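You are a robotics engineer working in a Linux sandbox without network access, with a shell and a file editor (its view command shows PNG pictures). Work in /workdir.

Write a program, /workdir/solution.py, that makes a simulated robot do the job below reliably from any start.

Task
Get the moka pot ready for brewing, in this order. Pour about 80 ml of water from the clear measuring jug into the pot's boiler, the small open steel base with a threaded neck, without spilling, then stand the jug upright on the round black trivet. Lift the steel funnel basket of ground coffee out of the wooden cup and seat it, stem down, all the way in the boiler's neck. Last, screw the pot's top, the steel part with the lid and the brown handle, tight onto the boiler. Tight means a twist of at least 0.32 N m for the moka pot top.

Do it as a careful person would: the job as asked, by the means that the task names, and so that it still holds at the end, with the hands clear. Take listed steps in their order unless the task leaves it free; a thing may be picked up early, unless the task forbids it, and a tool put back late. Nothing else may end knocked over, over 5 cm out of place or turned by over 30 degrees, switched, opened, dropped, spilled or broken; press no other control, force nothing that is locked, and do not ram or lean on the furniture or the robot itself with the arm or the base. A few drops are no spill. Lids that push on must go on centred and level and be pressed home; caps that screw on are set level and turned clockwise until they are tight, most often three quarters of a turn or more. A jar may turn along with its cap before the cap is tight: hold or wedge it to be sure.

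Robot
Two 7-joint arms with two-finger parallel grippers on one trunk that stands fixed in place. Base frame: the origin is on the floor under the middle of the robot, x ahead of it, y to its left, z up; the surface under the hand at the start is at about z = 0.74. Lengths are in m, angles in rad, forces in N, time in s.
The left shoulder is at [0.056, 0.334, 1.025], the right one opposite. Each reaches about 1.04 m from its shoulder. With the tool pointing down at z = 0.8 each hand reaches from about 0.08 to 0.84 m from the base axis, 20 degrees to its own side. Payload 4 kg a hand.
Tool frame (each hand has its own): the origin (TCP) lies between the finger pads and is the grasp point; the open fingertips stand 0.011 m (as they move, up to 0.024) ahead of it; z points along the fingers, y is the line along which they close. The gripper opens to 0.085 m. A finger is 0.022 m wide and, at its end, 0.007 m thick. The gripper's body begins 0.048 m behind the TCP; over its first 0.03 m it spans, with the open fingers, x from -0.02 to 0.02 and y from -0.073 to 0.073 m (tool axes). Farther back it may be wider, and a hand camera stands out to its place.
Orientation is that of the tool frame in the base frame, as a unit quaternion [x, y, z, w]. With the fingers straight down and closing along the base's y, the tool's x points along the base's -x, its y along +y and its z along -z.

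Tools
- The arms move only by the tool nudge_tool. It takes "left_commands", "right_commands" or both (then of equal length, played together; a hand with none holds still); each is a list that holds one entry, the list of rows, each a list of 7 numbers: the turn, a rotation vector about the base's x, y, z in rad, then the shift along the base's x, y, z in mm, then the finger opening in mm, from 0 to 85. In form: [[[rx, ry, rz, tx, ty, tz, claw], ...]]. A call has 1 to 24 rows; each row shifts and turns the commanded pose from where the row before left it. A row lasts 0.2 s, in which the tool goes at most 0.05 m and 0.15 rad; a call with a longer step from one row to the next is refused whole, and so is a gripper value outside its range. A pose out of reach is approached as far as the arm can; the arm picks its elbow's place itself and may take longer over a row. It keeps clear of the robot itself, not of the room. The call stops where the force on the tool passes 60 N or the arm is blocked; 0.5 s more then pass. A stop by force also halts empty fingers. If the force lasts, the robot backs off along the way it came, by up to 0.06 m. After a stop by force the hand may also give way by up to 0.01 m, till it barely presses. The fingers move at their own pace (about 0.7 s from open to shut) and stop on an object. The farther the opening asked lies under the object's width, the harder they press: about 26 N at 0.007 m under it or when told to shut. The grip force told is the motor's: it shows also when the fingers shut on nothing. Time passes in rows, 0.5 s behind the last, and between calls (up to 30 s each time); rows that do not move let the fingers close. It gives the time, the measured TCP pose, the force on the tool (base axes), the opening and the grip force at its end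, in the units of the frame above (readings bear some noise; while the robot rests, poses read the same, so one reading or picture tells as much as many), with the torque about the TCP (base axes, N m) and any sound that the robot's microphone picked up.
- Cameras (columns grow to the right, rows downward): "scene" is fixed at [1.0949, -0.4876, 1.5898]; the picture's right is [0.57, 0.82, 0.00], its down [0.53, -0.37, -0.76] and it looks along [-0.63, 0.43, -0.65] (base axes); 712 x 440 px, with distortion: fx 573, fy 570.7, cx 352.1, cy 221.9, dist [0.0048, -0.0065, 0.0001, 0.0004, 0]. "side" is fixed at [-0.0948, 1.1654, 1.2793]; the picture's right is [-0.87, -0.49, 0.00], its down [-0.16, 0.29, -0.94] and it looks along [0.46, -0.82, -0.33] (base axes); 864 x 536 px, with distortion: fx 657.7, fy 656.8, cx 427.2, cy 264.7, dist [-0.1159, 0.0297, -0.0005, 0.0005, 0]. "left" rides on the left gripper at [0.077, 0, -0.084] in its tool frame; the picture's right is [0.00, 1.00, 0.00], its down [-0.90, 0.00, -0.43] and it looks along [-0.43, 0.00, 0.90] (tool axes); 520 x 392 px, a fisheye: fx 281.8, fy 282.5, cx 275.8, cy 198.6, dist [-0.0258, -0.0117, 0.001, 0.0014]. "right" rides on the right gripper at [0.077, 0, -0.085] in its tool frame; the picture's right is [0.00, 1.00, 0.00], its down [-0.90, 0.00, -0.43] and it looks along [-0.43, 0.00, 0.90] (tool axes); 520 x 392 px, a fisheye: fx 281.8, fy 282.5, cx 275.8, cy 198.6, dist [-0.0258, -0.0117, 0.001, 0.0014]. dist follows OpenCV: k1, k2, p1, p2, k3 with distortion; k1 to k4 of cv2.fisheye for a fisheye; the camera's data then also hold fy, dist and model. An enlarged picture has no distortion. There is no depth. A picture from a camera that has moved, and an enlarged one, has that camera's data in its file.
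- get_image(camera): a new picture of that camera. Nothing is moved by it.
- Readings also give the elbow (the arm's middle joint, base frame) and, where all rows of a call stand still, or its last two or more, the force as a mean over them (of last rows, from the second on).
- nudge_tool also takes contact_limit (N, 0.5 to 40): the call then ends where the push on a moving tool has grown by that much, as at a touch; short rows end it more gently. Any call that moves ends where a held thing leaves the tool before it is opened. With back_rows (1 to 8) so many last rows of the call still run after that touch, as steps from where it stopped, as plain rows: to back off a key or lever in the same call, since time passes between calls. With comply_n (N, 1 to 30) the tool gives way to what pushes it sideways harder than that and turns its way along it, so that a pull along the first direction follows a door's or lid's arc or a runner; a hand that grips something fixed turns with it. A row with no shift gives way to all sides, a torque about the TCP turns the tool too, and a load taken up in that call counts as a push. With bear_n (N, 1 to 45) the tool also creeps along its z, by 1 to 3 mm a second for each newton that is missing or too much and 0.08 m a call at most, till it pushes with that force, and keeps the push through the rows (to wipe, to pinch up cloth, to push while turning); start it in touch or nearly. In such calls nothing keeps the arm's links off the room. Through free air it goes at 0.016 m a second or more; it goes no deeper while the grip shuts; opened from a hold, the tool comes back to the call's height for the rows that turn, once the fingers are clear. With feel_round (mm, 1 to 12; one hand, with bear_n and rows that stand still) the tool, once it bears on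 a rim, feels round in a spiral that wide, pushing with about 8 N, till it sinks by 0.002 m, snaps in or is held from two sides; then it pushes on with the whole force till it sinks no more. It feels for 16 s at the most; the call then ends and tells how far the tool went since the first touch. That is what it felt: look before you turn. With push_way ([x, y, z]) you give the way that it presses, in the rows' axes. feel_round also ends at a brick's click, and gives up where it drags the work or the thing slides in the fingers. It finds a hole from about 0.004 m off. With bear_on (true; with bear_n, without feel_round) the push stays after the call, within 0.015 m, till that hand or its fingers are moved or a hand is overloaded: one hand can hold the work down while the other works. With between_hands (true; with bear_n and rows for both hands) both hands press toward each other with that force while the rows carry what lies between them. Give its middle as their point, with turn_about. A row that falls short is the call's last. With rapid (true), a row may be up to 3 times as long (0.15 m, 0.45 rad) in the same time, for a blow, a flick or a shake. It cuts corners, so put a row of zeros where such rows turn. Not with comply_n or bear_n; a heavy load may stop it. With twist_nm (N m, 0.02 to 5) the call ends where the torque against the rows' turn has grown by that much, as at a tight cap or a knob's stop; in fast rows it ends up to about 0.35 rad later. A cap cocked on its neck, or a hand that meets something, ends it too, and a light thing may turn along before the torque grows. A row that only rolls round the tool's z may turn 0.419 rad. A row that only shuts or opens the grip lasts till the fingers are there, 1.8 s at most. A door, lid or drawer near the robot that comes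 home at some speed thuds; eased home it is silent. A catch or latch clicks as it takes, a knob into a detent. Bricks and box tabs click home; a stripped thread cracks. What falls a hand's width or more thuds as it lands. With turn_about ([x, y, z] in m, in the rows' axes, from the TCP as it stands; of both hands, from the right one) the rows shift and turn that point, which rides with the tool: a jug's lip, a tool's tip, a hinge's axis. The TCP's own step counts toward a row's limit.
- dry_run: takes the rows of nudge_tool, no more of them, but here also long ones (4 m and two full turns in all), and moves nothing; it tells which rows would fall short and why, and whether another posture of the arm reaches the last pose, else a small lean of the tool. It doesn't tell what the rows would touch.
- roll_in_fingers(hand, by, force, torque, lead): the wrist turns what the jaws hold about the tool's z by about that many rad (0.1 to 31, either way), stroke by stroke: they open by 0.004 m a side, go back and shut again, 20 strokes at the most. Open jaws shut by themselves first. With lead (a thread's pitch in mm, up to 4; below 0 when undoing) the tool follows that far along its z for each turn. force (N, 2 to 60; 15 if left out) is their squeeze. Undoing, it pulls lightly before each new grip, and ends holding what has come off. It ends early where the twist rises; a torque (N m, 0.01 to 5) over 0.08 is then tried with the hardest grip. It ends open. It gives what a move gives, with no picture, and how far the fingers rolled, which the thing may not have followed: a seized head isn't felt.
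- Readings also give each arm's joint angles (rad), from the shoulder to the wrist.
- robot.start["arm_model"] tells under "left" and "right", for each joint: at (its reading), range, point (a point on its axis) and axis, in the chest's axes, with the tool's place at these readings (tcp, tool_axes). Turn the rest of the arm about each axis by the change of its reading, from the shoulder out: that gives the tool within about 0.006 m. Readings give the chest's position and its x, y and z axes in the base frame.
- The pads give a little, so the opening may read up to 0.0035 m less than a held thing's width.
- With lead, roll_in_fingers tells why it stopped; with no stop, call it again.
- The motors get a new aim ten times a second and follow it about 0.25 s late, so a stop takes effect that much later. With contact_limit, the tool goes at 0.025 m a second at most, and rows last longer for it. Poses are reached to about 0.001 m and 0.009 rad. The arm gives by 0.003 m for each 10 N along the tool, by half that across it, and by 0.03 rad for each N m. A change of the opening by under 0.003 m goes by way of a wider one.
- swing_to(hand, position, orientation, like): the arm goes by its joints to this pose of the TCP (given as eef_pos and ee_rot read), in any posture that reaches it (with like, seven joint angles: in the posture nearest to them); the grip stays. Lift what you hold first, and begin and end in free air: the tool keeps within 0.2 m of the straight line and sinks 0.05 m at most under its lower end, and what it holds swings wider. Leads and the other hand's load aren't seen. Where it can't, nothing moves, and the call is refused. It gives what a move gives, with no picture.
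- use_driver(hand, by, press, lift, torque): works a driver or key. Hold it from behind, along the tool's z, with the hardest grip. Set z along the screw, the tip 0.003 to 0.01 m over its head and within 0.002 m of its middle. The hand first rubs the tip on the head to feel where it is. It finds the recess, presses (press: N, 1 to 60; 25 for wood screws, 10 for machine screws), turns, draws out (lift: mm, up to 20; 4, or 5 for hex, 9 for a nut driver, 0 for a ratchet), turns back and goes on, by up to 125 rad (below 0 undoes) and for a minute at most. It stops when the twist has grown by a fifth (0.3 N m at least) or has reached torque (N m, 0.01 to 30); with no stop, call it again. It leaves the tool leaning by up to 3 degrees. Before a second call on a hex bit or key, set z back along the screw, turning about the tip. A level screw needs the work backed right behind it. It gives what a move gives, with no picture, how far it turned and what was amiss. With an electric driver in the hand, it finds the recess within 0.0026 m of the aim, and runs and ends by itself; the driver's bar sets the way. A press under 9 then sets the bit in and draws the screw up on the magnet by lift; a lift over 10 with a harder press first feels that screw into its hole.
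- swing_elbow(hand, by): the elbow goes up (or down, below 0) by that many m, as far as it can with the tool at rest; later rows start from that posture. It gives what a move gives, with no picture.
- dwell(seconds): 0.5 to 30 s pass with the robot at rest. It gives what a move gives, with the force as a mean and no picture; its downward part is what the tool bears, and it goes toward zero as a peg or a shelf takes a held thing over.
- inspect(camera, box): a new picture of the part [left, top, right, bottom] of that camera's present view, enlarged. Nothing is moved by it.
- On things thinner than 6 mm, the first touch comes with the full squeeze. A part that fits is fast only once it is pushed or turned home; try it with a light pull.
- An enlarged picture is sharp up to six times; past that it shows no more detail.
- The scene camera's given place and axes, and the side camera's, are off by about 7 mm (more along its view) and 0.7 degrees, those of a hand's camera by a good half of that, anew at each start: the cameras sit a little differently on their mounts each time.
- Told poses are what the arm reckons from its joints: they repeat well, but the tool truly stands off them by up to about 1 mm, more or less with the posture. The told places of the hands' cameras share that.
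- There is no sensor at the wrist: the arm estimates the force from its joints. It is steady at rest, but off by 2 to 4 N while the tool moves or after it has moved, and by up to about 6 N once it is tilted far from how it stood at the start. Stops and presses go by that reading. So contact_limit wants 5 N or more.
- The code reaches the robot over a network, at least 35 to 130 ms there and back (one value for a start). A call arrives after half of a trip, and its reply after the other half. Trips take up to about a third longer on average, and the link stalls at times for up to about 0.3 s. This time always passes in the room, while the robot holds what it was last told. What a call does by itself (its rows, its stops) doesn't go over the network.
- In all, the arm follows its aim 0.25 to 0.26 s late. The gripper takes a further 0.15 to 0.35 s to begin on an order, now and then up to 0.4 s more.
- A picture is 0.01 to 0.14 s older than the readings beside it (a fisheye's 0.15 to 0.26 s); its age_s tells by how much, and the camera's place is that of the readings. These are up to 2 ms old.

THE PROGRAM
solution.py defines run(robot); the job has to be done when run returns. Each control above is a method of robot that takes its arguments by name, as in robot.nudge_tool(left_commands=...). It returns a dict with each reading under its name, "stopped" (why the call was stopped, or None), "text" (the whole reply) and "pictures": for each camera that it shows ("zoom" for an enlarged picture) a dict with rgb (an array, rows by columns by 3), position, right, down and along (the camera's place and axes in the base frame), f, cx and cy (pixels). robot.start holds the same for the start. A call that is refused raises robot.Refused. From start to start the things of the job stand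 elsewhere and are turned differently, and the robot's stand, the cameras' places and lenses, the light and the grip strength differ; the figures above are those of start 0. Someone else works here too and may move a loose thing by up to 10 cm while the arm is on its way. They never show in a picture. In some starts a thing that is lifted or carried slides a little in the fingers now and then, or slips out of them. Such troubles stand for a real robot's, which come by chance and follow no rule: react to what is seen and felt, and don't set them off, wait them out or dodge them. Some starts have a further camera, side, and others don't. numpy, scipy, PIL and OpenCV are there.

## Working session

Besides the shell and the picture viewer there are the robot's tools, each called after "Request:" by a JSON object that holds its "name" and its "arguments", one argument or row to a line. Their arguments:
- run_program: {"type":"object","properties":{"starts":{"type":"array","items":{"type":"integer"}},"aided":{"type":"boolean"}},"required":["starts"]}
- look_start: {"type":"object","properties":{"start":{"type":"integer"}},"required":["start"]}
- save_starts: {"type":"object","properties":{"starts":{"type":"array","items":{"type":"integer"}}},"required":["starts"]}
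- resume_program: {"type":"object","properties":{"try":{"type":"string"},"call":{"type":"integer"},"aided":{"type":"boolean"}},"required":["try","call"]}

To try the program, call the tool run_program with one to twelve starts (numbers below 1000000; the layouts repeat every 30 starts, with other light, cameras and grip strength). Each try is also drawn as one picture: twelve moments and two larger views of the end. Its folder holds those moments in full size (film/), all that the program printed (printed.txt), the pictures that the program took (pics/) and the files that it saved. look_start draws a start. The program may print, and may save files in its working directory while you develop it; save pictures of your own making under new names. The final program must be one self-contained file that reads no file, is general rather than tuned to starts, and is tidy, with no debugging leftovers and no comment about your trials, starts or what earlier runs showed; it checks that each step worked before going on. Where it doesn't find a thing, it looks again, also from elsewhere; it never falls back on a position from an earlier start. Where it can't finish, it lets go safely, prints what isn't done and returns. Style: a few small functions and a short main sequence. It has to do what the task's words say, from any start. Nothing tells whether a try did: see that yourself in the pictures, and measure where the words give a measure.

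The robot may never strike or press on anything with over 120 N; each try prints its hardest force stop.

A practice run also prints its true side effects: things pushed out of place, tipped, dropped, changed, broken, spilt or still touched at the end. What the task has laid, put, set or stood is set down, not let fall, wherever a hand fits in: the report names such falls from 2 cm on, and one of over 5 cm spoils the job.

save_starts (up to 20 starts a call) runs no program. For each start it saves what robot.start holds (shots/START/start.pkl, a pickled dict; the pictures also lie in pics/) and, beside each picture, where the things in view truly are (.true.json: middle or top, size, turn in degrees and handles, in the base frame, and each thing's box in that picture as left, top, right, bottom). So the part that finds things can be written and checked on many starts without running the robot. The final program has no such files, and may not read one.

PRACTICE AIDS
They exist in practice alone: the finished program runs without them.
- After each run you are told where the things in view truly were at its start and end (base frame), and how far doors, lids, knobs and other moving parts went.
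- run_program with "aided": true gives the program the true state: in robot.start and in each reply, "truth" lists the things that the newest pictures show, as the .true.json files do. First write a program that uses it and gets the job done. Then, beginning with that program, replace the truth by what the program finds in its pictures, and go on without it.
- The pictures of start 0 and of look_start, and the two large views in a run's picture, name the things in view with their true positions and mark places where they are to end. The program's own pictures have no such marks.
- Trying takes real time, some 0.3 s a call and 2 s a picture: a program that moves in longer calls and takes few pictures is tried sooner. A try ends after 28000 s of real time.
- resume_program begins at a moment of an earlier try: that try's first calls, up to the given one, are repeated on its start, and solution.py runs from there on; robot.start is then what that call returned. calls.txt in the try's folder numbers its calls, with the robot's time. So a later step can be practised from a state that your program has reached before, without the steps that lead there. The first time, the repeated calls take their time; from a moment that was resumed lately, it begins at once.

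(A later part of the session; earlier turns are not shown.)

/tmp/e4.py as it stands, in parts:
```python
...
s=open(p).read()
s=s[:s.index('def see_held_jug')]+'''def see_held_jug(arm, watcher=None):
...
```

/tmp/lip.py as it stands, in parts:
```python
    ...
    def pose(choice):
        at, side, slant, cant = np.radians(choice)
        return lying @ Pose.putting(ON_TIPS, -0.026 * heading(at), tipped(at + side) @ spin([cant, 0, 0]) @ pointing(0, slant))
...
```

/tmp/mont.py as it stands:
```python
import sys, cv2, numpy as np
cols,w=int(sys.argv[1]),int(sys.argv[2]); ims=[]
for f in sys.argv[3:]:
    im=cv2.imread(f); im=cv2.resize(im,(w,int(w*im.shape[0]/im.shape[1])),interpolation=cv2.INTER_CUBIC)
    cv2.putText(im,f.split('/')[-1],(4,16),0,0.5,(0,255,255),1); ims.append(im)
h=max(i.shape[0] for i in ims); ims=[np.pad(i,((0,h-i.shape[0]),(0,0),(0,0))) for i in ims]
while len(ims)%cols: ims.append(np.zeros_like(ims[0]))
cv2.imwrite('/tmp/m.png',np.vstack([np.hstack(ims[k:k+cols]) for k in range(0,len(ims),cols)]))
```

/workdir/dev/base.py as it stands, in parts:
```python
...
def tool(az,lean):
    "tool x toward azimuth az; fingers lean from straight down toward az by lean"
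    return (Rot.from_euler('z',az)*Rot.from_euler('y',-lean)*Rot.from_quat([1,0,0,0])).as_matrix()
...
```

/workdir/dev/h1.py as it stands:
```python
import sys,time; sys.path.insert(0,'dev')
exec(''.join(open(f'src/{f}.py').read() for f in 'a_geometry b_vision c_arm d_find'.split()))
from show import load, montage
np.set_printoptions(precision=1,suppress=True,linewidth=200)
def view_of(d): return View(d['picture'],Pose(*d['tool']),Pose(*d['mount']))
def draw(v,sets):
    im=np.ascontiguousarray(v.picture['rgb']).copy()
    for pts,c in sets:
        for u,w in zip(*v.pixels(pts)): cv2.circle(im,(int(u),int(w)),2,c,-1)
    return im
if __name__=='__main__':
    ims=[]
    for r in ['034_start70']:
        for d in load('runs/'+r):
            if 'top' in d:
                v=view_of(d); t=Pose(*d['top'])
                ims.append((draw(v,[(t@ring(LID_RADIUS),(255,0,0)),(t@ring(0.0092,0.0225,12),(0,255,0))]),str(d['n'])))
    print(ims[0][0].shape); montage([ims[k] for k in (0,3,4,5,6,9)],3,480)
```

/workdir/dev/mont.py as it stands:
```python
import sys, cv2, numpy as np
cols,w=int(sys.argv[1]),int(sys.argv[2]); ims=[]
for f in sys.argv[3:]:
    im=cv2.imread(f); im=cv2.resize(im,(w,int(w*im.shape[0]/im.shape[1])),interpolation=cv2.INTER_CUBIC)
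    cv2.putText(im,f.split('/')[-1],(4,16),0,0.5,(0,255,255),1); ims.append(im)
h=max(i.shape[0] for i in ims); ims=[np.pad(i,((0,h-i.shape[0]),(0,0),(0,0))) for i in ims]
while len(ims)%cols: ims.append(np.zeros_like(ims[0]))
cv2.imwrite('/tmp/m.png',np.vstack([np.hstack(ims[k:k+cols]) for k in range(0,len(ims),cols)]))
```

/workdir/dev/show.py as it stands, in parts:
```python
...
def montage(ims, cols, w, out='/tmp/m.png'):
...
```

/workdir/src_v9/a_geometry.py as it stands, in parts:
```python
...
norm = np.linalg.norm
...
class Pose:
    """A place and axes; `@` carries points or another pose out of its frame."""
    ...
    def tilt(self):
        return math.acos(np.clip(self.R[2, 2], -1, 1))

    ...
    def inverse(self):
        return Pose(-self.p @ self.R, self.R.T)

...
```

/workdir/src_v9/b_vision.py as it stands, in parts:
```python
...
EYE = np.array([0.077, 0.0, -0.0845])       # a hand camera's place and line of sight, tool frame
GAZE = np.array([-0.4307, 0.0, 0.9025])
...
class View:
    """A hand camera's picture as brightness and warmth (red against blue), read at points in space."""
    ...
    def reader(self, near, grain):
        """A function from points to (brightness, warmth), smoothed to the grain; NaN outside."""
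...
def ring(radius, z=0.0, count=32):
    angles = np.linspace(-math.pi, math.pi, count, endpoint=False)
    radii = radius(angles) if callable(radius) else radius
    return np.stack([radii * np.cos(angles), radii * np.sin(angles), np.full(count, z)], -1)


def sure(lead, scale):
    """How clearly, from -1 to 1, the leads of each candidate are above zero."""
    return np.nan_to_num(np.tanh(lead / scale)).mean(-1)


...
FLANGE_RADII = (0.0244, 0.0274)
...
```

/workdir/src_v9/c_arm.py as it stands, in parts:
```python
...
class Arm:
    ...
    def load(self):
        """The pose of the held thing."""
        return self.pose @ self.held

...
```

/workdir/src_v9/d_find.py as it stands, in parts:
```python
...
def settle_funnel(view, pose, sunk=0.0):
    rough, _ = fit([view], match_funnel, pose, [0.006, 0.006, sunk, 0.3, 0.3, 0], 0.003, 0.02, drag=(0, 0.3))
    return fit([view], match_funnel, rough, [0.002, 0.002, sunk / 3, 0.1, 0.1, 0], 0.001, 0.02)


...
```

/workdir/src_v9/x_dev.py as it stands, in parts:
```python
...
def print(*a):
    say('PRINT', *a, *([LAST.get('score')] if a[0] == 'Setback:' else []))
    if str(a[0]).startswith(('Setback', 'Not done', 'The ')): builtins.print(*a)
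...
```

```bash
cd /workdir && ls runs/064_start1033/pics | grep png | tr '\n' ' '; cat dev/pic.py; sed -n 150,445p runs/064_start1033/calls.txt | awk '{printf "%s:%s:%s  ", $1,$2,substr($4,1,5)}'
```

```text
000_left.png 000_right.png 000_scene.png 000_side.png 004_right.png 005_zoom.png 006_zoom.png 007_zoom.png 011_left.png 012_zoom.png 014_left.png 015_zoom.png 023_zoom.png 026_zoom.png 030_zoom.png 034_zoom.png 037_zoom.png 041_zoom.png 042_zoom.png 050_zoom.png 053_zoom.png 057_zoom.png 061_zoom.png 064_zoom.png 068_zoom.png 069_zoom.png 074_zoom.png 091_zoom.png 099_zoom.png 104_zoom.png 105_zoom.png 107_zoom.png 110_zoom.png 111_zoom.png 113_zoom.png 114_zoom.png 116_zoom.png 117_zoom.png 120_zoom.png 121_zoom.png 123_zoom.png 124_zoom.png 126_zoom.png 128_zoom.png 130_zoom.png 132_zoom.png 134_zoom.png 135_zoom.png 138_zoom.png 140_zoom.png 142_zoom.png 144_zoom.png 146_zoom.png 147_zoom.png 149_zoom.png 151_zoom.png 152_zoom.png 156_zoom.png 161_zoom.png 175_zoom.png 180_zoom.png 181_right.png 182_zoom.png 185_zoom.png 197_zoom.png 198_right.png 199_zoom.png 200_zoom.png 209_zoom.png 210_right.png 211_zoom.png 212_zoom.png 229_zoom.png 230_right.png 231_zoom.png 232_zoom.png 250_zoom.png 251_right.png 252_zoom.png 255_zoom.png 259_zoom.png 264_zoom.png 265_zoom.png 268_zoom.png 269_zoom.png 272_zoom.png 275_zoom.png 279_zoom.png 283_zoom.png 297_zoom.png 298_right.png 299_zoom.png 303_zoom.png 306_zoom.png 311_zoom.png 315_zoom.png 316_zoom.png 319_zoom.png 320_zoom.png 323_zoom.png 327_zoom.png 330_zoom.png 331_zoom.png 334_zoom.png 337_zoom.png 340_zoom.png 341_zoom.png 345_zoom.png 348_zoom.png 352_zoom.png 356_zoom.png 365_zoom.png 366_right.png 370_zoom.png 373_zoom.png 378_zoom.png 381_zoom.png 382_zoom.png 385_zoom.png 386_zoom.png 389_zoom.png 392_zoom.png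 396_zoom.png 402_zoom.png 405_zoom.png 409_zoom.png 412_zoom.png 413_zoom.png 416_zoom.png 430_zoom.png 433_zoom.png 437_zoom.png 440_zoom.png 441_zoom.png 443_zoom.png 446_zoom.png 463_zoom.png 466_zoom.png from h1 import *
ims=[]
for a in sys.argv[3:]:
    r,ns=a.split(':'); ns=[int(n) for n in ns.split(',')]
    for d in load('runs/'+r):
        if d['n'] in ns:
            t=d['truth'].get('coffee funnel basket',{})
            ims.append((d['picture']['rgb'],f"{r[-3:]}:{d['n']} {t.get('tilt')} {t.get('centre')}"))
montage(ims,int(sys.argv[1]),int(sys.argv[2]))
150:244.4:nudge  151:253.3:swing  152:254.6:nudge  153:254.7:inspe  154:254.9:get_i  155:255.0:inspe  156:255.3:dry_r  157:257.9:nudge  158:258.0:inspe  159:260.2:nudge  160:261.3:nudge  161:263.3:nudge  162:264.0:nudge  163:265.0:nudge  164:266.4:nudge  165:267.9:nudge  166:269.2:nudge  167:270.4:swing  168:271.8:nudge  169:271.8:inspe  170:272.1:get_i  171:272.3:inspe  172:272.5:inspe  173:273.2:dry_r  174:273.9:nudge  175:274.9:nudge  176:276.1:nudge  177:277.2:nudge  178:278.5:nudge  179:279.3:swing  180:280.7:nudge  181:280.7:inspe  182:281.0:get_i  183:281.2:inspe  184:281.4:inspe  185:282.2:dry_r  186:287.4:nudge  187:289.5:nudge  188:290.9:nudge  189:292.1:nudge  190:293.6:nudge  191:295.0:nudge  192:295.8:nudge  193:296.7:nudge  194:298.3:nudge  195:300.2:nudge  196:301.6:nudge  197:309.5:swing  198:310.9:nudge  199:311.0:inspe  200:311.2:get_i  201:311.4:inspe  202:311.7:inspe  203:312.5:dry_r  204:317.1:nudge  205:319.2:nudge  206:320.4:nudge  207:326.0:nudge  208:328.6:nudge  209:329.8:nudge  210:331.3:nudge  211:332.1:nudge  212:333.0:nudge  213:334.8:nudge  214:336.3:nudge  215:336.5:dry_r  216:339.4:nudge  217:340.8:swing  218:340.8:inspe  219:341.1:get_i  220:341.2:inspe  221:341.6:dry_r  222:344.1:nudge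  223:344.2:inspe  224:346.4:nudge  225:348.3:nudge  226:350.0:nudge  227:350.1:inspe  228:351.0:dry_r  229:356.4:nudge  230:357.6:nudge  231:357.6:inspe  232:357.7:inspe  233:360.1:nudge  234:362.3:nudge  235:362.3:inspe  236:363.1:inspe  237:364.7:nudge  238:367.2:nudge  239:367.3:inspe  240:371.0:nudge  241:372.0:nudge  242:372.0:inspe  243:374.5:nudge  244:376.2:nudge  245:376.2:inspe  246:378.1:nudge  247:379.0:nudge  248:380.6:nudge  249:380.6:inspe  250:381.6:dry_r  251:387.0:nudge  252:388.1:nudge  253:393.5:nudge  254:394.3:nudge  255:395.4:nudge  256:397.2:nudge  257:398.5:nudge  258:400.1:nudge  259:401.6:nudge  260:405.6:swing  261:406.9:nudge  262:407.0:inspe  263:407.3:get_i  264:407.4:inspe  265:409.1:nudge  266:411.3:swing  267:412.6:nudge  268:412.7:inspe  269:413.1:dry_r  270:415.7:nudge  271:415.7:inspe  272:417.9:nudge  273:419.1:nudge  274:420.9:nudge  275:420.9:inspe  276:421.8:dry_r  277:427.2:nudge  278:428.4:nudge  279:428.4:inspe  280:428.5:inspe  281:430.8:nudge  282:433.0:nudge  283:433.1:inspe  284:433.9:inspe  285:435.7:nudge  286:438.3:nudge  287:438.3:inspe  288:442.3:nudge  289:443.9:nudge  290:444.0:inspe  291:446.4:nudge  292:447.7:nudge  293:447.8:inspe  294:448.6:inspe  295:450.4:nudge  296:452.9:nudge  297:453.0:inspe  298:457.0:nudge  299:458.8:nudge  300:458.8:inspe  301:461.0:nudge  302:462.7:nudge  303:462.8:inspe  304:463.4:inspe  305:464.8:nudge  306:467.4:nudge  307:467.4:inspe  308:470.9:nudge  309:472.4:nudge  310:472.4:inspe  311:474.6:nudge  312:476.0:nudge  313:476.9:nudge  314:477.0:inspe  315:479.0:nudge  316:482.0:nudge  317:483.3:nudge  318:483.4:inspe  319:484.9:nudge  320:485.8:nudge  321:487.0:nudge  322:488.9:nudge  323:490.2:nudge  324:494.2:swing  325:495.5:nudge  326:495.6:inspe  327:495.8:get_i  328:497.5:nudge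  329:513.1:swing  330:514.8:nudge  331:514.9:inspe  332:515.2:dry_r  333:518.0:nudge  334:518.1:inspe  335:520.3:nudge  336:521.6:nudge  337:523.6:nudge  338:523.6:inspe  339:524.4:dry_r  340:529.2:nudge  341:529.2:inspe  342:529.4:inspe  343:532.0:nudge  344:534.2:nudge  345:534.2:inspe  346:534.8:inspe  347:536.4:nudge  348:538.9:nudge  349:539.0:inspe  350:541.9:nudge  351:543.4:nudge  352:543.5:inspe  353:545.1:nudge  354:546.5:nudge  355:547.4:nudge  356:547.5:inspe  357:548.7:swing  358:550.5:nudge  359:557.3:swing  360:558.5:nudge  361:558.5:inspe  362:558.6:dry_r  363:561.3:nudge  364:561.4:inspe  365:564.8:nudge  366:566.5:nudge  367:568.0:nudge  368:568.1:inspe  369:568.6:dry_r  370:572.1:nudge  371:572.2:inspe  372:572.3:inspe  373:573.2:nudge  374:574.2:nudge  375:574.2:inspe  376:574.7:dry_r  377:577.1:nudge  378:580.1:nudge  379:581.0:nudge  380:582.0:nudge  381:583.9:nudge  382:584.7:nudge  383:586.1:nudge  384:586.9:swing  385:588.0:nudge  386:589.6:swing  387:590.8:nudge  388:590.8:inspe  389:590.9:dry_r  390:593.5:nudge  391:593.5:inspe  392:597.0:nudge  393:598.1:nudge  394:599.7:nudge  395:599.7:inspe  396:600.2:dry_r  397:602.5:nudge  398:602.6:inspe  399:602.7:inspe  400:605.8:nudge  401:605.9:inspe  402:609.2:nudge  403:610.4:nudge  404:610.5:inspe  405:612.1:nudge  406:613.4:nudge  407:614.8:nudge  408:616.2:nudge  409:617.5:nudge  410:618.9:nudge  411:620.2:nudge  412:621.6:nudge  413:622.9:nudge  414:624.3:nudge  415:626.3:nudge  416:627.9:nudge  417:629.4:nudge  418:646.9:swing  419:646.9:inspe  420:647.0:dry_r  421:649.4:nudge  422:649.4:inspe  423:652.8:nudge  424:654.5:nudge  425:655.9:nudge  426:657.2:nudge  427:658.6:nudge  428:659.9:nudge  429:661.3:nudge  430:662.6:nudge  431:664.0:nudge  432:665.5:nudge  433:666.8:nudge  434:668.8:nudge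  435:670.3:nudge  436:671.1:nudge  437:672.0:nudge  438:672.9:swing  439:673.6:nudge  440:675.4:nudge  441:677.1:nudge  442:683.5:swing  
```

```bash
cd /workdir && P=runs/064_start1033/pics && python dev/mont.py 6 260 $P/180_zoom.png $P/185_zoom.png $P/197_zoom.png $P/200_zoom.png $P/209_zoom.png $P/212_zoom.png $P/229_zoom.png $P/232_zoom.png $P/250_zoom.png $P/255_zoom.png $P/259_zoom.png $P/265_zoom.png $P/268_zoom.png $P/269_zoom.png $P/272_zoom.png $P/275_zoom.png $P/279_zoom.png $P/283_zoom.png $P/297_zoom.png $P/303_zoom.png $P/306_zoom.png $P/311_zoom.png $P/316_zoom.png $P/319_zoom.png $P/320_zoom.png $P/323_zoom.png $P/327_zoom.png $P/330_zoom.png $P/334_zoom.png $P/337_zoom.png $P/340_zoom.png $P/345_zoom.png $P/348_zoom.png $P/352_zoom.png $P/356_zoom.png $P/365_zoom.png
```

```text
(no output)
```

View /tmp/m.png

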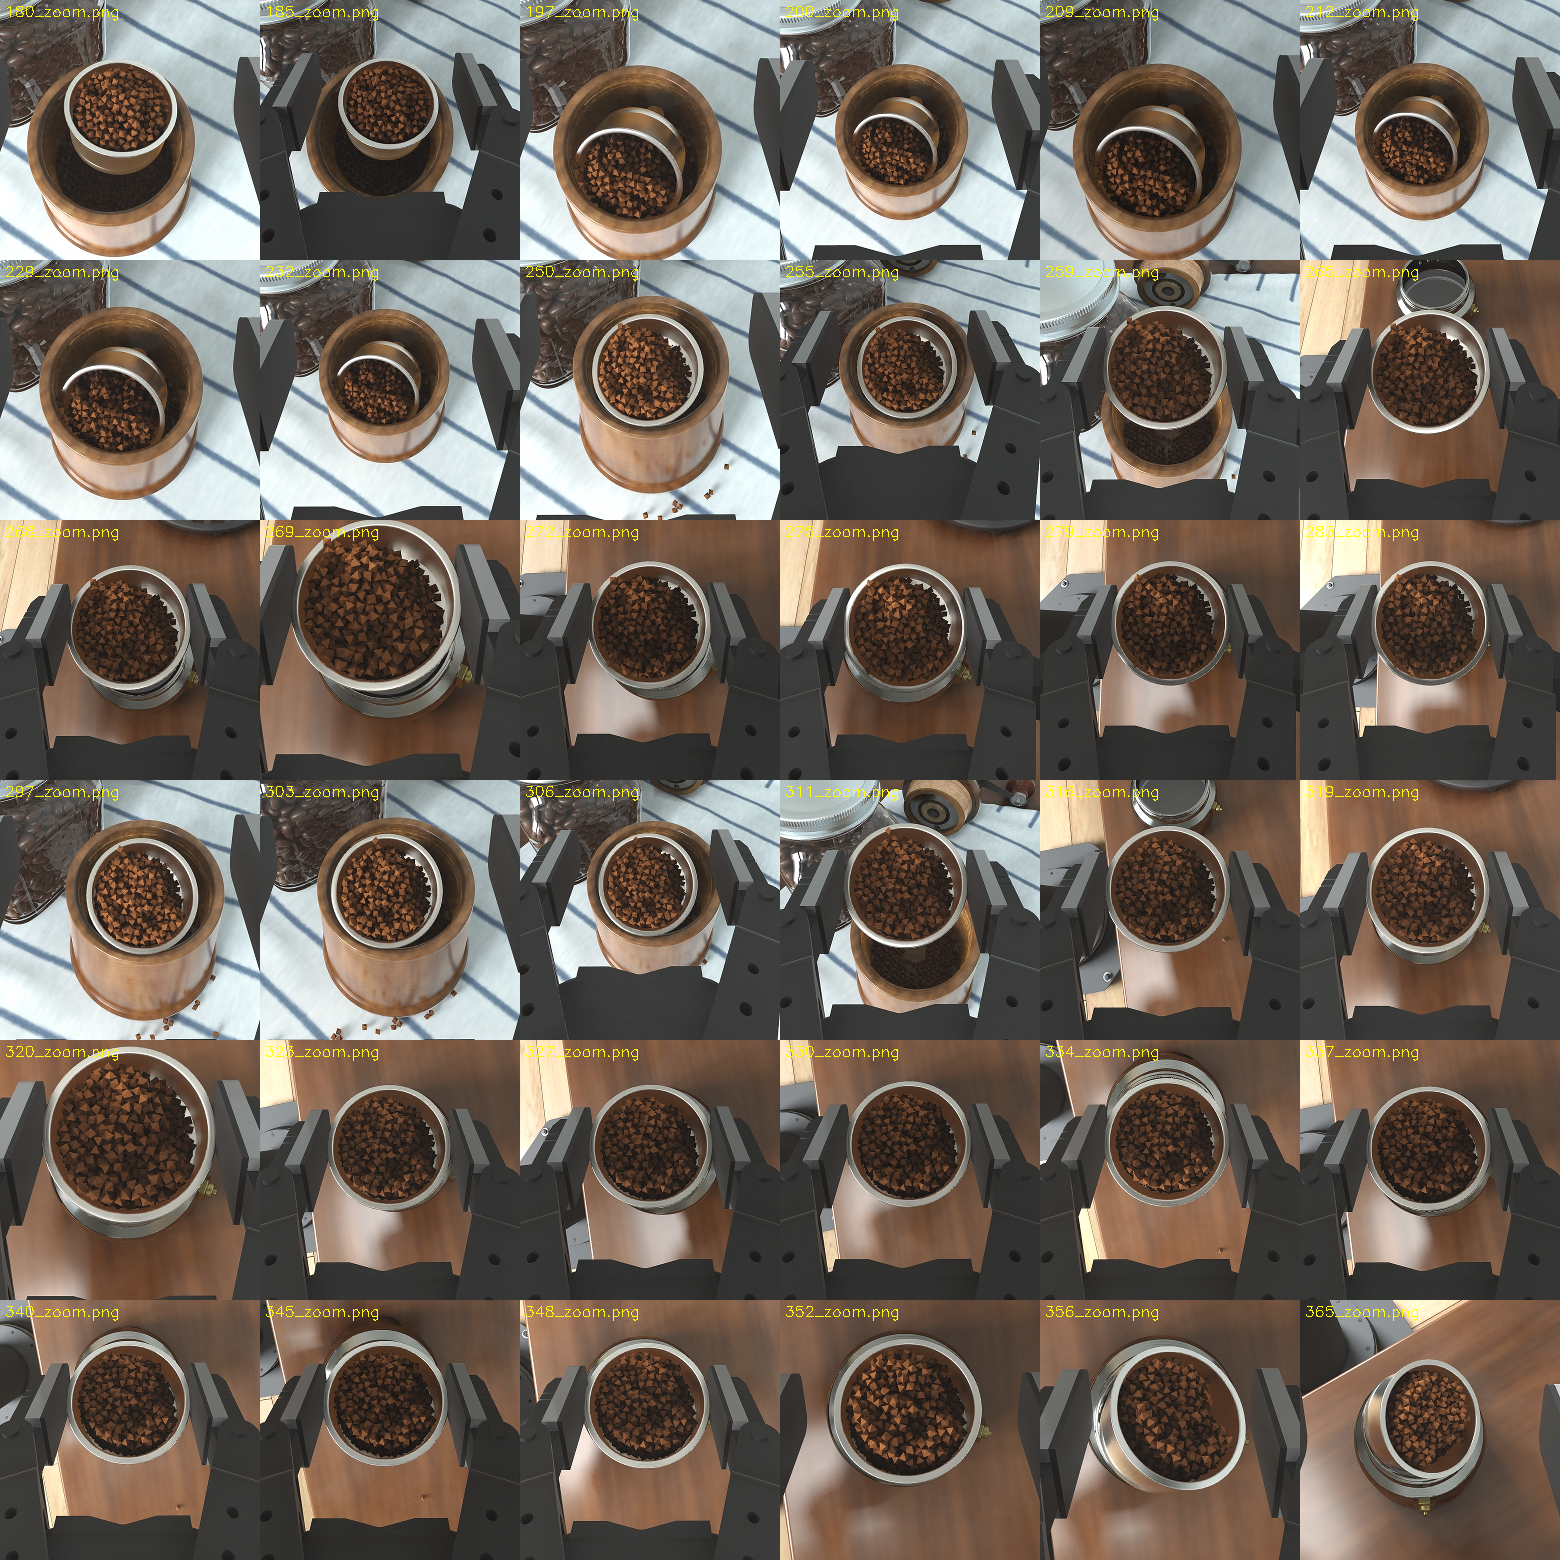

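```bash
cd /workdir && F=""; for s in 1024 1025 1026 1027 1028 1029 1030 1031 1032 1033 1034 1035; do P=runs/064_start$s/pics; L=$(ls $P/*_zoom.png | tail -2 | head -1); cp $L /tmp/e_$s.png; F="$F /tmp/e_$s.png"; done; python dev/mont.py 6 260 $F; cp /tmp/m.png /tmp/m1.png; F=""; for s in 1024 1025 1026 1027 1028 1029 1030 1031 1032 1033 1034 1035; do F="$F $(ls runs/064_start$s/film/10_*.png)"; done; python dev/mont.py 4 400 $F; cat dev/mont.py
```

```text
import sys, cv2, numpy as np
cols,w=int(sys.argv[1]),int(sys.argv[2]); ims=[]
for f in sys.argv[3:]:
    im=cv2.imread(f); im=cv2.resize(im,(w,int(w*im.shape[0]/im.shape[1])),interpolation=cv2.INTER_CUBIC)
    cv2.putText(im,f.split('/')[-1],(4,16),0,0.5,(0,255,255),1); ims.append(im)
h=max(i.shape[0] for i in ims); ims=[np.pad(i,((0,h-i.shape[0]),(0,0),(0,0))) for i in ims]
while len(ims)%cols: ims.append(np.zeros_like(ims[0]))
cv2.imwrite('/tmp/m.png',np.vstack([np.hstack(ims[k:k+cols]) for k in range(0,len(ims),cols)]))
```

View /tmp/m1.png

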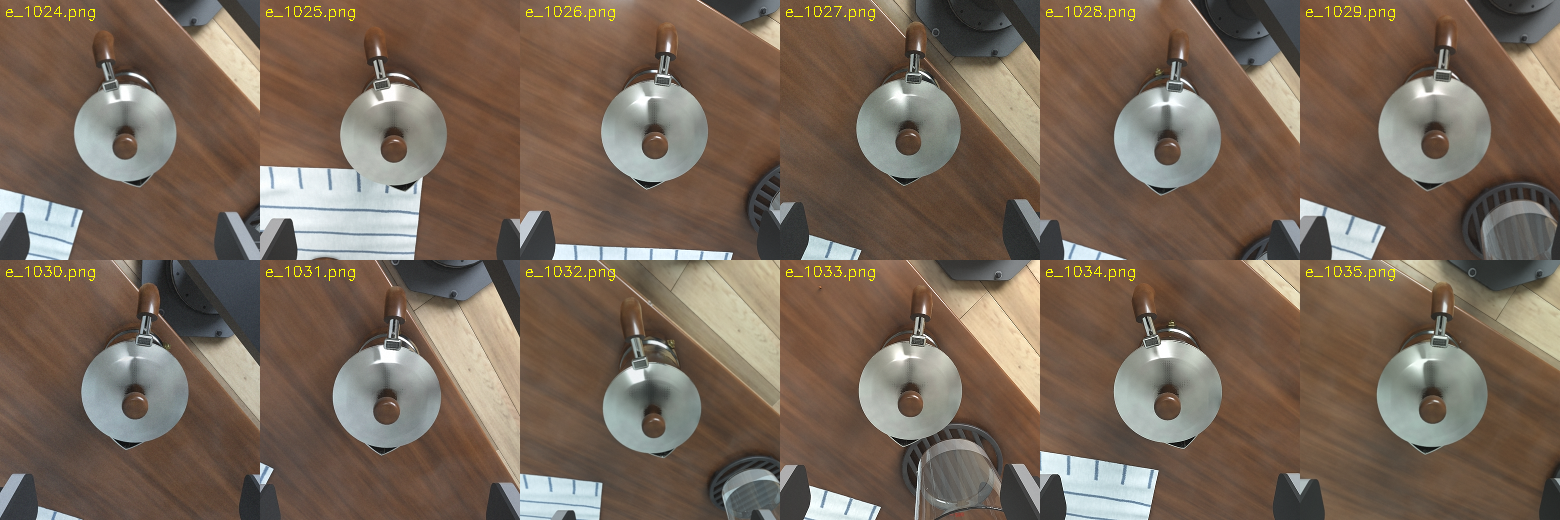

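View /tmp/m.png

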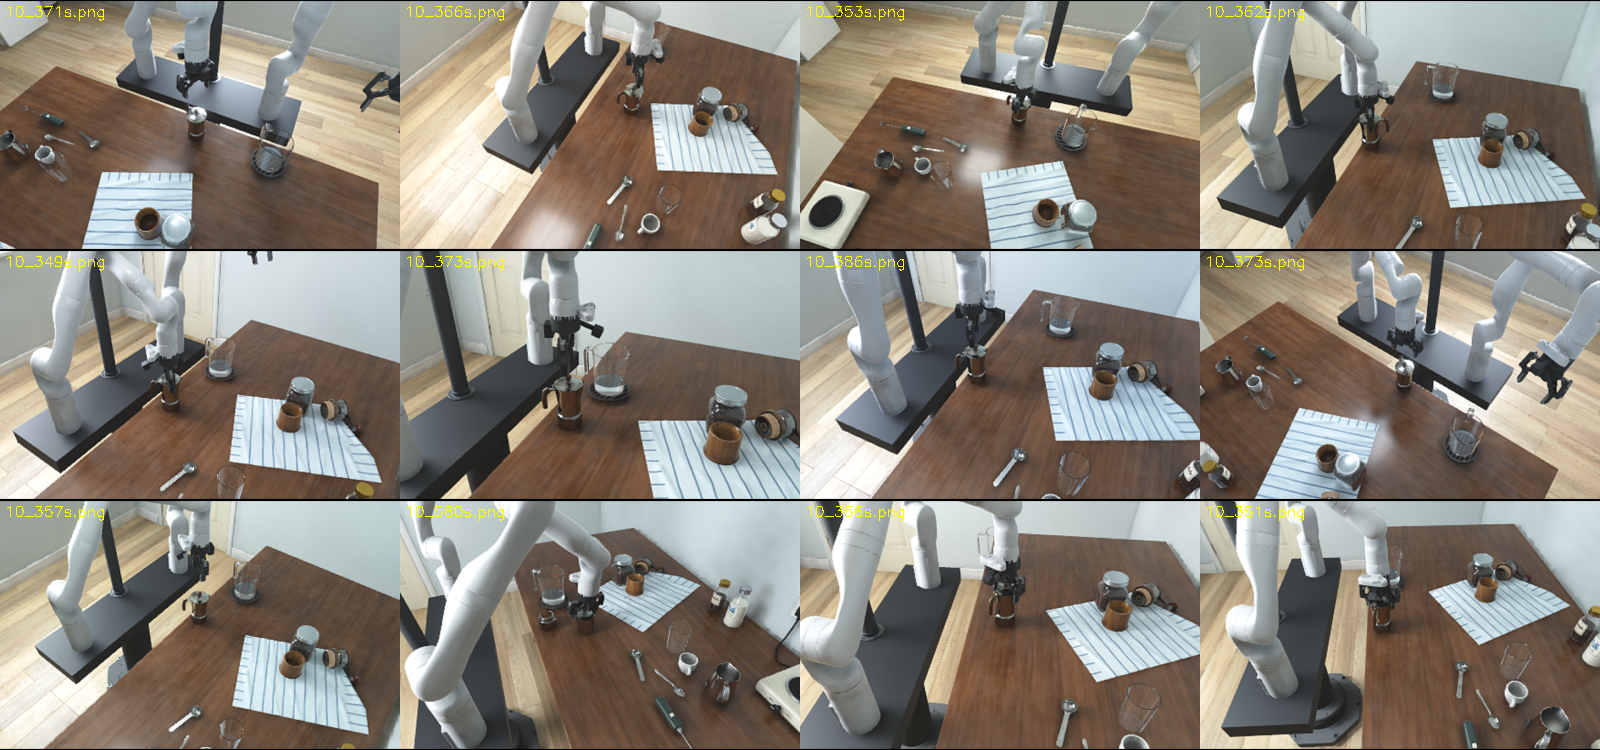

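```bash
cd /workdir && cat runs/064_start1033/pics/279_zoom.json; echo; cat src/x_dev.py; cat dev/h1.py | head -60; cat dev/with.sh; cat dev/brief.sh
```

```text
{"position": [0.4074, 0.0555, 0.9625], "right": [0.9931, -0.0149, -0.1163], "down": [-0.0418, -0.9717, -0.2326], "along": [-0.1096, 0.2359, -0.9656], "f": 545.5, "cx": 273.4, "cy": 71.3, "age_s": 0.172}


# ---------------------------------------------------------------- dev helpers
import pickle, sys, builtins, traceback, time
np.set_printoptions(precision=4, suppress=True, linewidth=200)
LAST, DATA, LOG = {}, [], open('log.txt', 'w')
T0 = time.time()
def say(*a): builtins.print(f"[{LAST.get('n')}]", *a, file=LOG, flush=True)
def print(*a):
    say('PRINT', *a, *([LAST.get('score')] if a[0] == 'Setback:' else []))
    if str(a[0]).startswith(('Setback', 'Not done', 'The ')): builtins.print(*a)
def mm(v): return np.round(np.asarray(v) * 1000, 1)
def true_jug():
    t = LAST['measuring jug']; c = np.array(t['centre']); az = deg(t['yaw'] + 180)
    return Pose.putting([-0.015, 0, 0.0722], c, tipped(az, deg(t['tilt'])))
def true_place(name):
    try:
        if name == 'jug': return true_jug().p
        if name == 'boiler': return at_height(LAST['moka boiler neck']['top'], 0.8015)
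        if name == 'trivet': return at_height(LAST['trivet']['centre'], 0.754)
        if name == 'top': t = LAST['moka pot top']; return np.array(t['centre']) + 0.019 * heading(deg(t['yaw'])) + UP * 0.045
        if name == 'funnel': return np.array(LAST['coffee funnel basket']['centre']) + [0.005, 0.003, 0.028]
        if name == 'jar': return at_height(LAST['jar lid']['centre'], 0.871)
    except KeyError: return np.full(3, np.nan)
TRUE_NAMES = {'jug': ('measuring jug',), 'handle': ('measuring jug',), 'funnel': ('coffee funnel basket',), 'top': ('moka pot top',)}
_call = Arm.call
def _logged(self, tool, **a):
    t0 = time.time()
    try: o = _call(self, tool, **a)
    except self.robot.Refused as e: say('REFUSED', tool, str(e)[:200]); raise
    LAST['n'] = LAST.get('n', 0) + 1
    LAST['clock'] = o.get('clock', LAST.get('clock'))
    spent = LAST.setdefault('spent', {}); spent[tool] = np.add(spent.get(tool, 0), [1, time.time() - t0])
    b = LAST['bench']
    if self.side + '_joint angles' in o: LAST['joints' + self.side] = np.array(o[self.side + '_joint angles'])
    for arm in (b.left, b.right):
        for n in TRUE_NAMES.get(arm.holding, ()): LAST.setdefault('touched', set()).add(n)
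    for t in o.get('truth', []):
        if 'centre' in t or t['name'] == 'moka boiler neck':
            old = LAST.get(t['name'])
            if old and t['name'] not in ('moka pot lid', 'lid') and 'centre' in t and norm(np.subtract(old['centre'], t['centre'])) > 0.006 and t['name'] not in LAST.get('touched', ()): say('MOVED', t['name'], old['centre'], old.get('yaw'), t['centre'], t.get('yaw'), t.get('tilt'))
            LAST[t['name']] = t; LAST.get('touched', set()).discard(t['name'])
    if o.get('stopped'): say('  ! STOPPED', self.side, tool, o['stopped'].split(';')[0].replace('the force on the tool changed by as much as was asked', 'touch'))
    if 'bear_n' in a and b.screwer: say('twist', round(b.turned, 1), mm(self.pose.p - b.places['boiler'].p), self.force.round(0), round(self.roll, 1), self.width, round(self.torque[2], 2))
    elif self.holding in ('top', 'funnel') and ('bear_n' in a or 'contact_limit' in a or o.get('stopped')): say('  at', mm(self.load().p - b.places['boiler'].p), self.force.round(0), self.torque.round(2), self.width)
    extra = [l for l in o['text'].split('\n') if not l.startswith(('left', 'right', 'chest', 'clock', 'stops so', 'stopped'))]
    if extra and extra != ['every row is in reach'] and tool not in ('inspect', 'get_image', 'swing_elbow'): say('  >', str(extra)[:200])
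    if tool in ('inspect', 'get_image'):
        st = [f.name for f in traceback.extract_stack()[:-2] if f.name not in ('_w', '_logged', '<listcomp>')][-3:]
        pic = dict(list(o['pictures'].values())[0]); pic['rgb'] = cv2.imencode('.png', pic['rgb'])[1]
        DATA.append(dict(n=LAST['n'], tag=st, side=self.side, tool=(self.pose.p, self.pose.R), mount=(self.mount.p, self.mount.R), held=(self.held.p.copy(), self.held.R), picture=pic, truth={k: v for k, v in LAST.items() if isinstance(v, dict) and 'name' in v}))
    return o
Arm.call = _logged
def spy(owner, name, after, before=None):
    f = owner[name] if isinstance(owner, dict) else getattr(owner, name)
    def _w(*a, **k):
        if before: before(*a)
        r = f(*a, **k)
        try: after(r, *a)
        except Exception as e: say('spy failed', name, repr(e))
        return r
    owner.__setitem__(name, _w) if isinstance(owner, dict) else setattr(owner, name, _w)
G = globals()
spy(G, 'fit', lambda r, *a: (LAST.__setitem__('score', (LAST.get('score', [])[-2:] + [round(float(r[1]), 2)])), LAST.__setitem__('fit', r[0])))
spy(Bench, '__init__', lambda r, b, *a: LAST.__setitem__('bench', b))
spy(Bench, 'confirm', lambda r, b, arm, name, place: say('confirm', arm.side[0], name, r, LAST.pop('score', None), 'err', mm((b.places[name].p if r else place) - true_place(name)), round(math.degrees(bearing(b.places[name].R[:, 0]))) if r else '', np.round((b.places[name].p if r else place)[:2], 3)))
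spy(Bench, 'make_sure', lambda r, b, arm, name, *a: say('sure', name, LAST.pop('score')[-1], mm(LAST['fit'].p - b.places[name].p)))
spy(G, 'true_mount', lambda r, *a: say('mount', mm(r[0].p), Rotation.from_matrix(r[0].R).as_rotvec(degrees=True).round(2), mm(r[1])))
def _keep(arm, *a): LAST['held'] = (arm.held.p.copy(), arm.held.R.copy())
def _same(arm): return 'same' if np.allclose(arm.held.p, LAST['held'][0]) else 'NEW'
def _jug(r, arm, *a):
    j = LAST['fit']; d = (arm.pose @ HOOKED.inverse()).inverse() @ j
    say('jug in hand', _same(arm), len(a), LAST.pop('score', [0])[-1], 'w', arm.width, 'turn', Rotation.from_matrix(d.R).as_rotvec(degrees=True).round(1), mm(d @ HOOKED.p - HOOKED.p), 'tilt', round(math.degrees(math.acos(j.R[2, 2])), 1), *(('true', LAST['measuring jug']['tilt'], 'lip err', mm(j @ LIP - true_jug() @ LIP), 'used', mm(arm.load() @ LIP - true_jug() @ LIP)) if 'measuring jug' in LAST else ()))
spy(G, 'watch_jug', _jug, _keep)
spy(G, 'millilitres', lambda r, *a: say('  ml', round(r, 1), LAST.pop('score', [0])[-1], 't', LAST['clock']))
def _funnel(r, arm):
    f = arm.load(); r = arm.held; t = LAST.get('coffee funnel basket')
    say('funnel in hand', LAST.pop('score', [0])[-1], mm(r.p), r.R[:, 2].round(3), 'tilt', round(math.degrees(math.acos(f.R[2, 2])), 1), *(('true', t['tilt'], 'err', mm(f @ [0, 0, -0.029] - t['centre'])) if t else ()))
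spy(G, 'see_held_funnel', _funnel)
spy(G, 'dip_funnel', lambda r, arm, neck, az: say('SINK',  'aim', mm((neck - LAST['bench'].places['boiler'].p) @ tipped(bearing(arm.pose.R[:, 2])))[:2], 'is', mm((arm.load().p - neck) @ tipped(bearing(arm.pose.R[:, 2]))), 'tilt', (arm.load().R[:, 2] @ tipped(bearing(arm.pose.R[:, 2])) * 57.3)[:2].round(1)))
def _top(r, arm):
    t = LAST.get('moka pot top')
    say('top in hand', _same(arm), LAST.pop('score', [0])[-1], mm(arm.pose.inverse() @ (LAST['fit'] @ LID_SEEN).p), 'in-hand tilt', round(180 - math.degrees((arm.pose.inverse() @ LAST['fit'] @ LID_SEEN).tilt()), 1), 'w', arm.width, *(('true tilt', t['tilt'], 'err', mm(arm.load().p - true_place('top'))) if t else ()))
spy(G, 'see_held_top', _top, _keep)
spy(G, 'see_funnel', lambda r, arm, e: arm.holding or say('seated?', LAST.pop('score')[-1], mm(r.p - e.p), round(math.degrees(r.tilt()), 1), LAST.get('coffee funnel basket', {}).get('centre'), LAST.get('coffee funnel basket', {}).get('tilt')))
spy(Arm, 'fly', lambda r, arm, goal, *a: say('carry' if arm.holding else 'fly', arm.side[0], np.round(a, 3), goal.p.round(3), 'strain', round(arm.strain(goal), 2), arm.posture(goal).round(1), (LAST['joints' + arm.side] * np.resize([arm.sign, 1], 7)).round(1), 't', LAST['clock']))
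spy(G, 'lip_grasp', lambda r, b, cup: say('LYING', LAST['score'], cup.p, round(math.degrees(bearing(cup.R[:, 0]))), 'way', round(math.degrees(bearing(r.R[:, 2]))), 'lean', round(180 - math.degrees(r.tilt()))))

spy(G, 'attempt', lambda r, *a: say('==== step', r, 'clock', LAST.get('clock'), 'wall', round(time.time() - T0)))
_run = run
def run(robot):
    try: _run(robot)
    except Exception:
        say(traceback.format_exc()); builtins.print('CRASH', traceback.format_exc()[-300:])
    finally:
        say('spent', LAST.get('spent'), 'cpu', time.process_time())
        pickle.dump(DATA, open('data.pkl', 'wb'))
import sys,time; sys.path.insert(0,'dev')
exec(''.join(open(f'src/{f}.py').read() for f in 'a_geometry b_vision c_arm d_find'.split()))
from show import load, montage
np.set_printoptions(precision=1,suppress=True,linewidth=200)
def view_of(d): return View(d['picture'],Pose(*d['tool']),Pose(*d['mount']))
def draw(v,sets):
    im=np.ascontiguousarray(v.picture['rgb']).copy()
    for pts,c in sets:
        for u,w in zip(*v.pixels(pts)): cv2.circle(im,(int(u),int(w)),2,c,-1)
    return im
if __name__=='__main__':
    ims=[]
    for r in ['034_start70']:
        for d in load('runs/'+r):
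            if 'top' in d:
                v=view_of(d); t=Pose(*d['top'])
                ims.append((draw(v,[(t@ring(LID_RADIUS),(255,0,0)),(t@ring(0.0092,0.0225,12),(0,255,0))]),str(d['n'])))
    print(ims[0][0].shape); montage([ims[k] for k in (0,3,4,5,6,9)],3,480)
#!/bin/sh
# with.sh <<EOF extra code : the dev build with extra code behind it
cd /workdir; ./build.sh; cat >> solution.py; python -m py_compile solution.py
#!/bin/sh
# brief.sh RUN : the telling lines of the logs
for d in runs/$1*; do echo "== $d"; grep -v "ml 0.0\|hand same\|\] fly\|] twist\|STOPPED.*as much as was asked\|spent\|${2:-@@@}" $d/log.txt | sed 's/stopped in row.*far along[^[]*//' | cut -c1-140; grep "twist" $d/log.txt | awk '{printf "%s:%s ", $3, $NF} END {print ""}'; done
```

```bash
cd /workdir && cat > dev/o1.py <<'EOF'
from h1 import *
import json,glob
P='runs/064_start1033/pics/'
def pic(n):
    j=json.load(open(P+n+'.json')); j['rgb']=cv2.imread(P+n+'.png')[...,::-1].copy(); return j
def campose(j):
    return Pose(j['position'],Rotation.from_matrix(np.array([j['right'],j['down'],j['along']]).T).as_matrix())
told=Pose(EYE,np.array([[0,1,0],[-GAZE[2],0,GAZE[0]],GAZE]).T)
def view(n):
    j=pic(n); tool=campose(j)@told.inverse(); return View(j,tool)
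def terms(v,pose,grain=0.001):
    read=v.reader(pose.p,grain); see=lambda pts: read(pose@pts)
    low, high = FLANGE_RADII
    inset = min(grain, (high - low) / 2)
    within, inner, outer, beyond = (see(ring(r, 0, 40)) for r in (low - grain, low + inset, high - inset, high + grain))
    grounds = see(ring(0.014, 0, 40))
    return np.round([sure(inner[0] - within[0], 0.7)[0], sure(np.abs(outer[0] - beyond[0]), 0.5)[0], sure(grounds[1] - inner[1] - 0.08, 0.05)[0]],2)
if __name__=='__main__':
    z=np.array([0.93,0.05,-0.36]); z/=norm(z); x=np.cross([0,1,0],z); x/=norm(x)
    ims=[]
    for seq in ([259,264,265,268,272,275,279,283],[311,316,319,323,327,330,334,337,340,345,348],[378,382,385,389,392]):
        held=Pose([-0.004,0,0.0148],np.array([x,np.cross(z,x),z]).T)
        for n in seq:
            v=view(f'{n}_zoom'); s,sc=settle_funnel(v,v.tool@held,0.006)
            held=v.tool.inverse()@s
            print(n,round(sc,2),terms(v,s).tolist(),held.p*1000,np.round(held.R[:,2],3).tolist(),'tilt',round(math.degrees(s.tilt()),1),s.p*1000)
            ims.append((draw(v,[(s@ring(FLANGE_RADII[0]),(255,0,0)),(s@ring(FLANGE_RADII[1]),(0,255,0))]),str(n)))
    montage(ims,6,300)
EOF
python dev/o1.py
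```

```text
259 0.78 [0.8199999928474426, 0.75, 0.800000011920929] [-3.6 -2.5 18.3] [0.818, -0.032, -0.575] tilt 15.3 [837.8 156.7 883.3]
264 0.33 [0.3400000035762787, 0.3400000035762787, 0.3199999928474426] [-3.5 -4.9 20.8] [0.885, -0.234, -0.403] tilt 15.6 [392.2 -39.7 872.1]
265 0.79 [0.7799999713897705, 0.7300000190734863, 0.8399999737739563] [-5.1 -2.6 18.1] [0.793, -0.09, -0.603] tilt 3.3 [394.4 -42.8 872.3]
268 0.78 [0.7900000214576721, 0.699999988079071, 0.8199999928474426] [-5.1 -2.4 17.8] [0.791, -0.065, -0.609] tilt 0.8 [393.5  50.3 839.4]
272 0.6 [0.7400000095367432, 0.5400000214576721, 0.6200000047683716] [-3.8 -2.  16. ] [0.681, 0.059, -0.73] tilt 8.2 [391.3  59.6 826.7]
275 0.75 [0.8299999833106995, 0.6100000143051147, 0.8299999833106995] [-1.2 -2.5 13.5] [0.686, 0.053, -0.726] tilt 8.6 [389.1  58.1 815.3]
279 0.62 [0.6800000071525574, 0.5899999737739563, 0.6399999856948853] [-0.3 -2.3 12.3] [0.701, 0.115, -0.704] tilt 14.5 [390.7  56.8 839.7]
283 0.59 [0.6899999976158142, 0.550000011920929, 0.6000000238418579] [-0.1 -2.1 12. ] [0.684, 0.158, -0.713] tilt 16.5 [391.4  56.8 881.7]
311 0.75 [0.8399999737739563, 0.7300000190734863, 0.7699999809265137] [-2.3 -2.3 20.2] [0.778, 0.035, -0.628] tilt 19.0 [840.  152.2 884.2]
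316 0.64 [0.800000011920929, 0.6499999761581421, 0.6499999761581421] [-2.6 -2.8 19.3] [0.779, -0.009, -0.627] tilt 10.1 [377.9 -18.8 873. ]
319 0.71 [0.8299999833106995, 0.7599999904632568, 0.7400000095367432] [-3.1 -2.6 19. ] [0.778, 0.01, -0.628] tilt 3.2 [389.4  61.1 839.6]
323 0.66 [0.8199999928474426, 0.5799999833106995, 0.6800000071525574] [-4.8 -3.  17.8] [0.468, -0.098, -0.878] tilt 7.3 [389.9  65.7 820.7]
327 0.7 [0.8299999833106995, 0.6399999856948853, 0.7400000095367432] [-5.8 -2.4 17.8] [0.409, 0.055, -0.911] tilt 19.2 [389.   61.9 815.4]
330 0.75 [0.8399999737739563, 0.6899999976158142, 0.7799999713897705] [-6.1 -2.3 18.4] [0.42, 0.055, -0.906] tilt 9.1 [390.2  61.9 839.2]
334 0.66 [0.800000011920929, 0.5, 0.6899999976158142] [-4.2 -2.  18.7] [0.575, 0.121, -0.809] tilt 18.6 [388.5  61.5 820.1]
337 0.78 [0.8600000143051147, 0.7200000286102295, 0.800000011920929] [-6.4 -2.3 18.6] [0.412, 0.034, -0.911] tilt 13.5 [387.4  56.6 813.7]
340 0.77 [0.8600000143051147, 0.550000011920929, 0.8399999737739563] [-6.5 -2.4 19.6] [0.468, 0.045, -0.883] tilt 5.1 [388.3  55.9 835.5]
345 0.76 [0.8500000238418579, 0.6100000143051147, 0.8299999833106995] [-4.6 -2.5 20.1] [0.779, 0.006, -0.627] tilt 37.2 [388.6  63.1 818.6]
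348 0.77 [0.8600000143051147, 0.7699999809265137, 0.8299999833106995] [-5.5 -2.5 20.5] [0.713, 0.015, -0.701] tilt 16.4 [388.3  60.4 812.2]
378 0.83 [0.8999999761581421, 0.7900000214576721, 0.9399999976158142] [-4.2 -2.5 19.1] [0.985, -0.032, -0.172] tilt 30.1 [396.5  60.8 881.1]
382 0.82 [0.8600000143051147, 0.7400000095367432, 0.9599999785423279] [-4.1 -2.5 19.1] [0.983, -0.032, -0.181] tilt 0.6 [386.6 -78.5 874.5]
385 0.83 [0.8600000143051147, 0.7799999713897705, 0.9599999785423279] [-4.5 -2.5 19.5] [0.982, -0.032, -0.187] tilt 0.0 [385.8  59.9 840.7]
389 0.84 [0.8700000047683716, 0.7900000214576721, 0.9700000286102295] [-4.5 -2.5 19.5] [0.982, -0.032, -0.187] tilt 11.8 [386.7  64.5 822.5]
392 0.86 [0.8600000143051147, 0.8399999737739563, 0.9599999785423279] [-4.3 -2.5 19.2] [0.982, -0.032, -0.187] tilt 0.4 [385.5  60.6 810.6]
```

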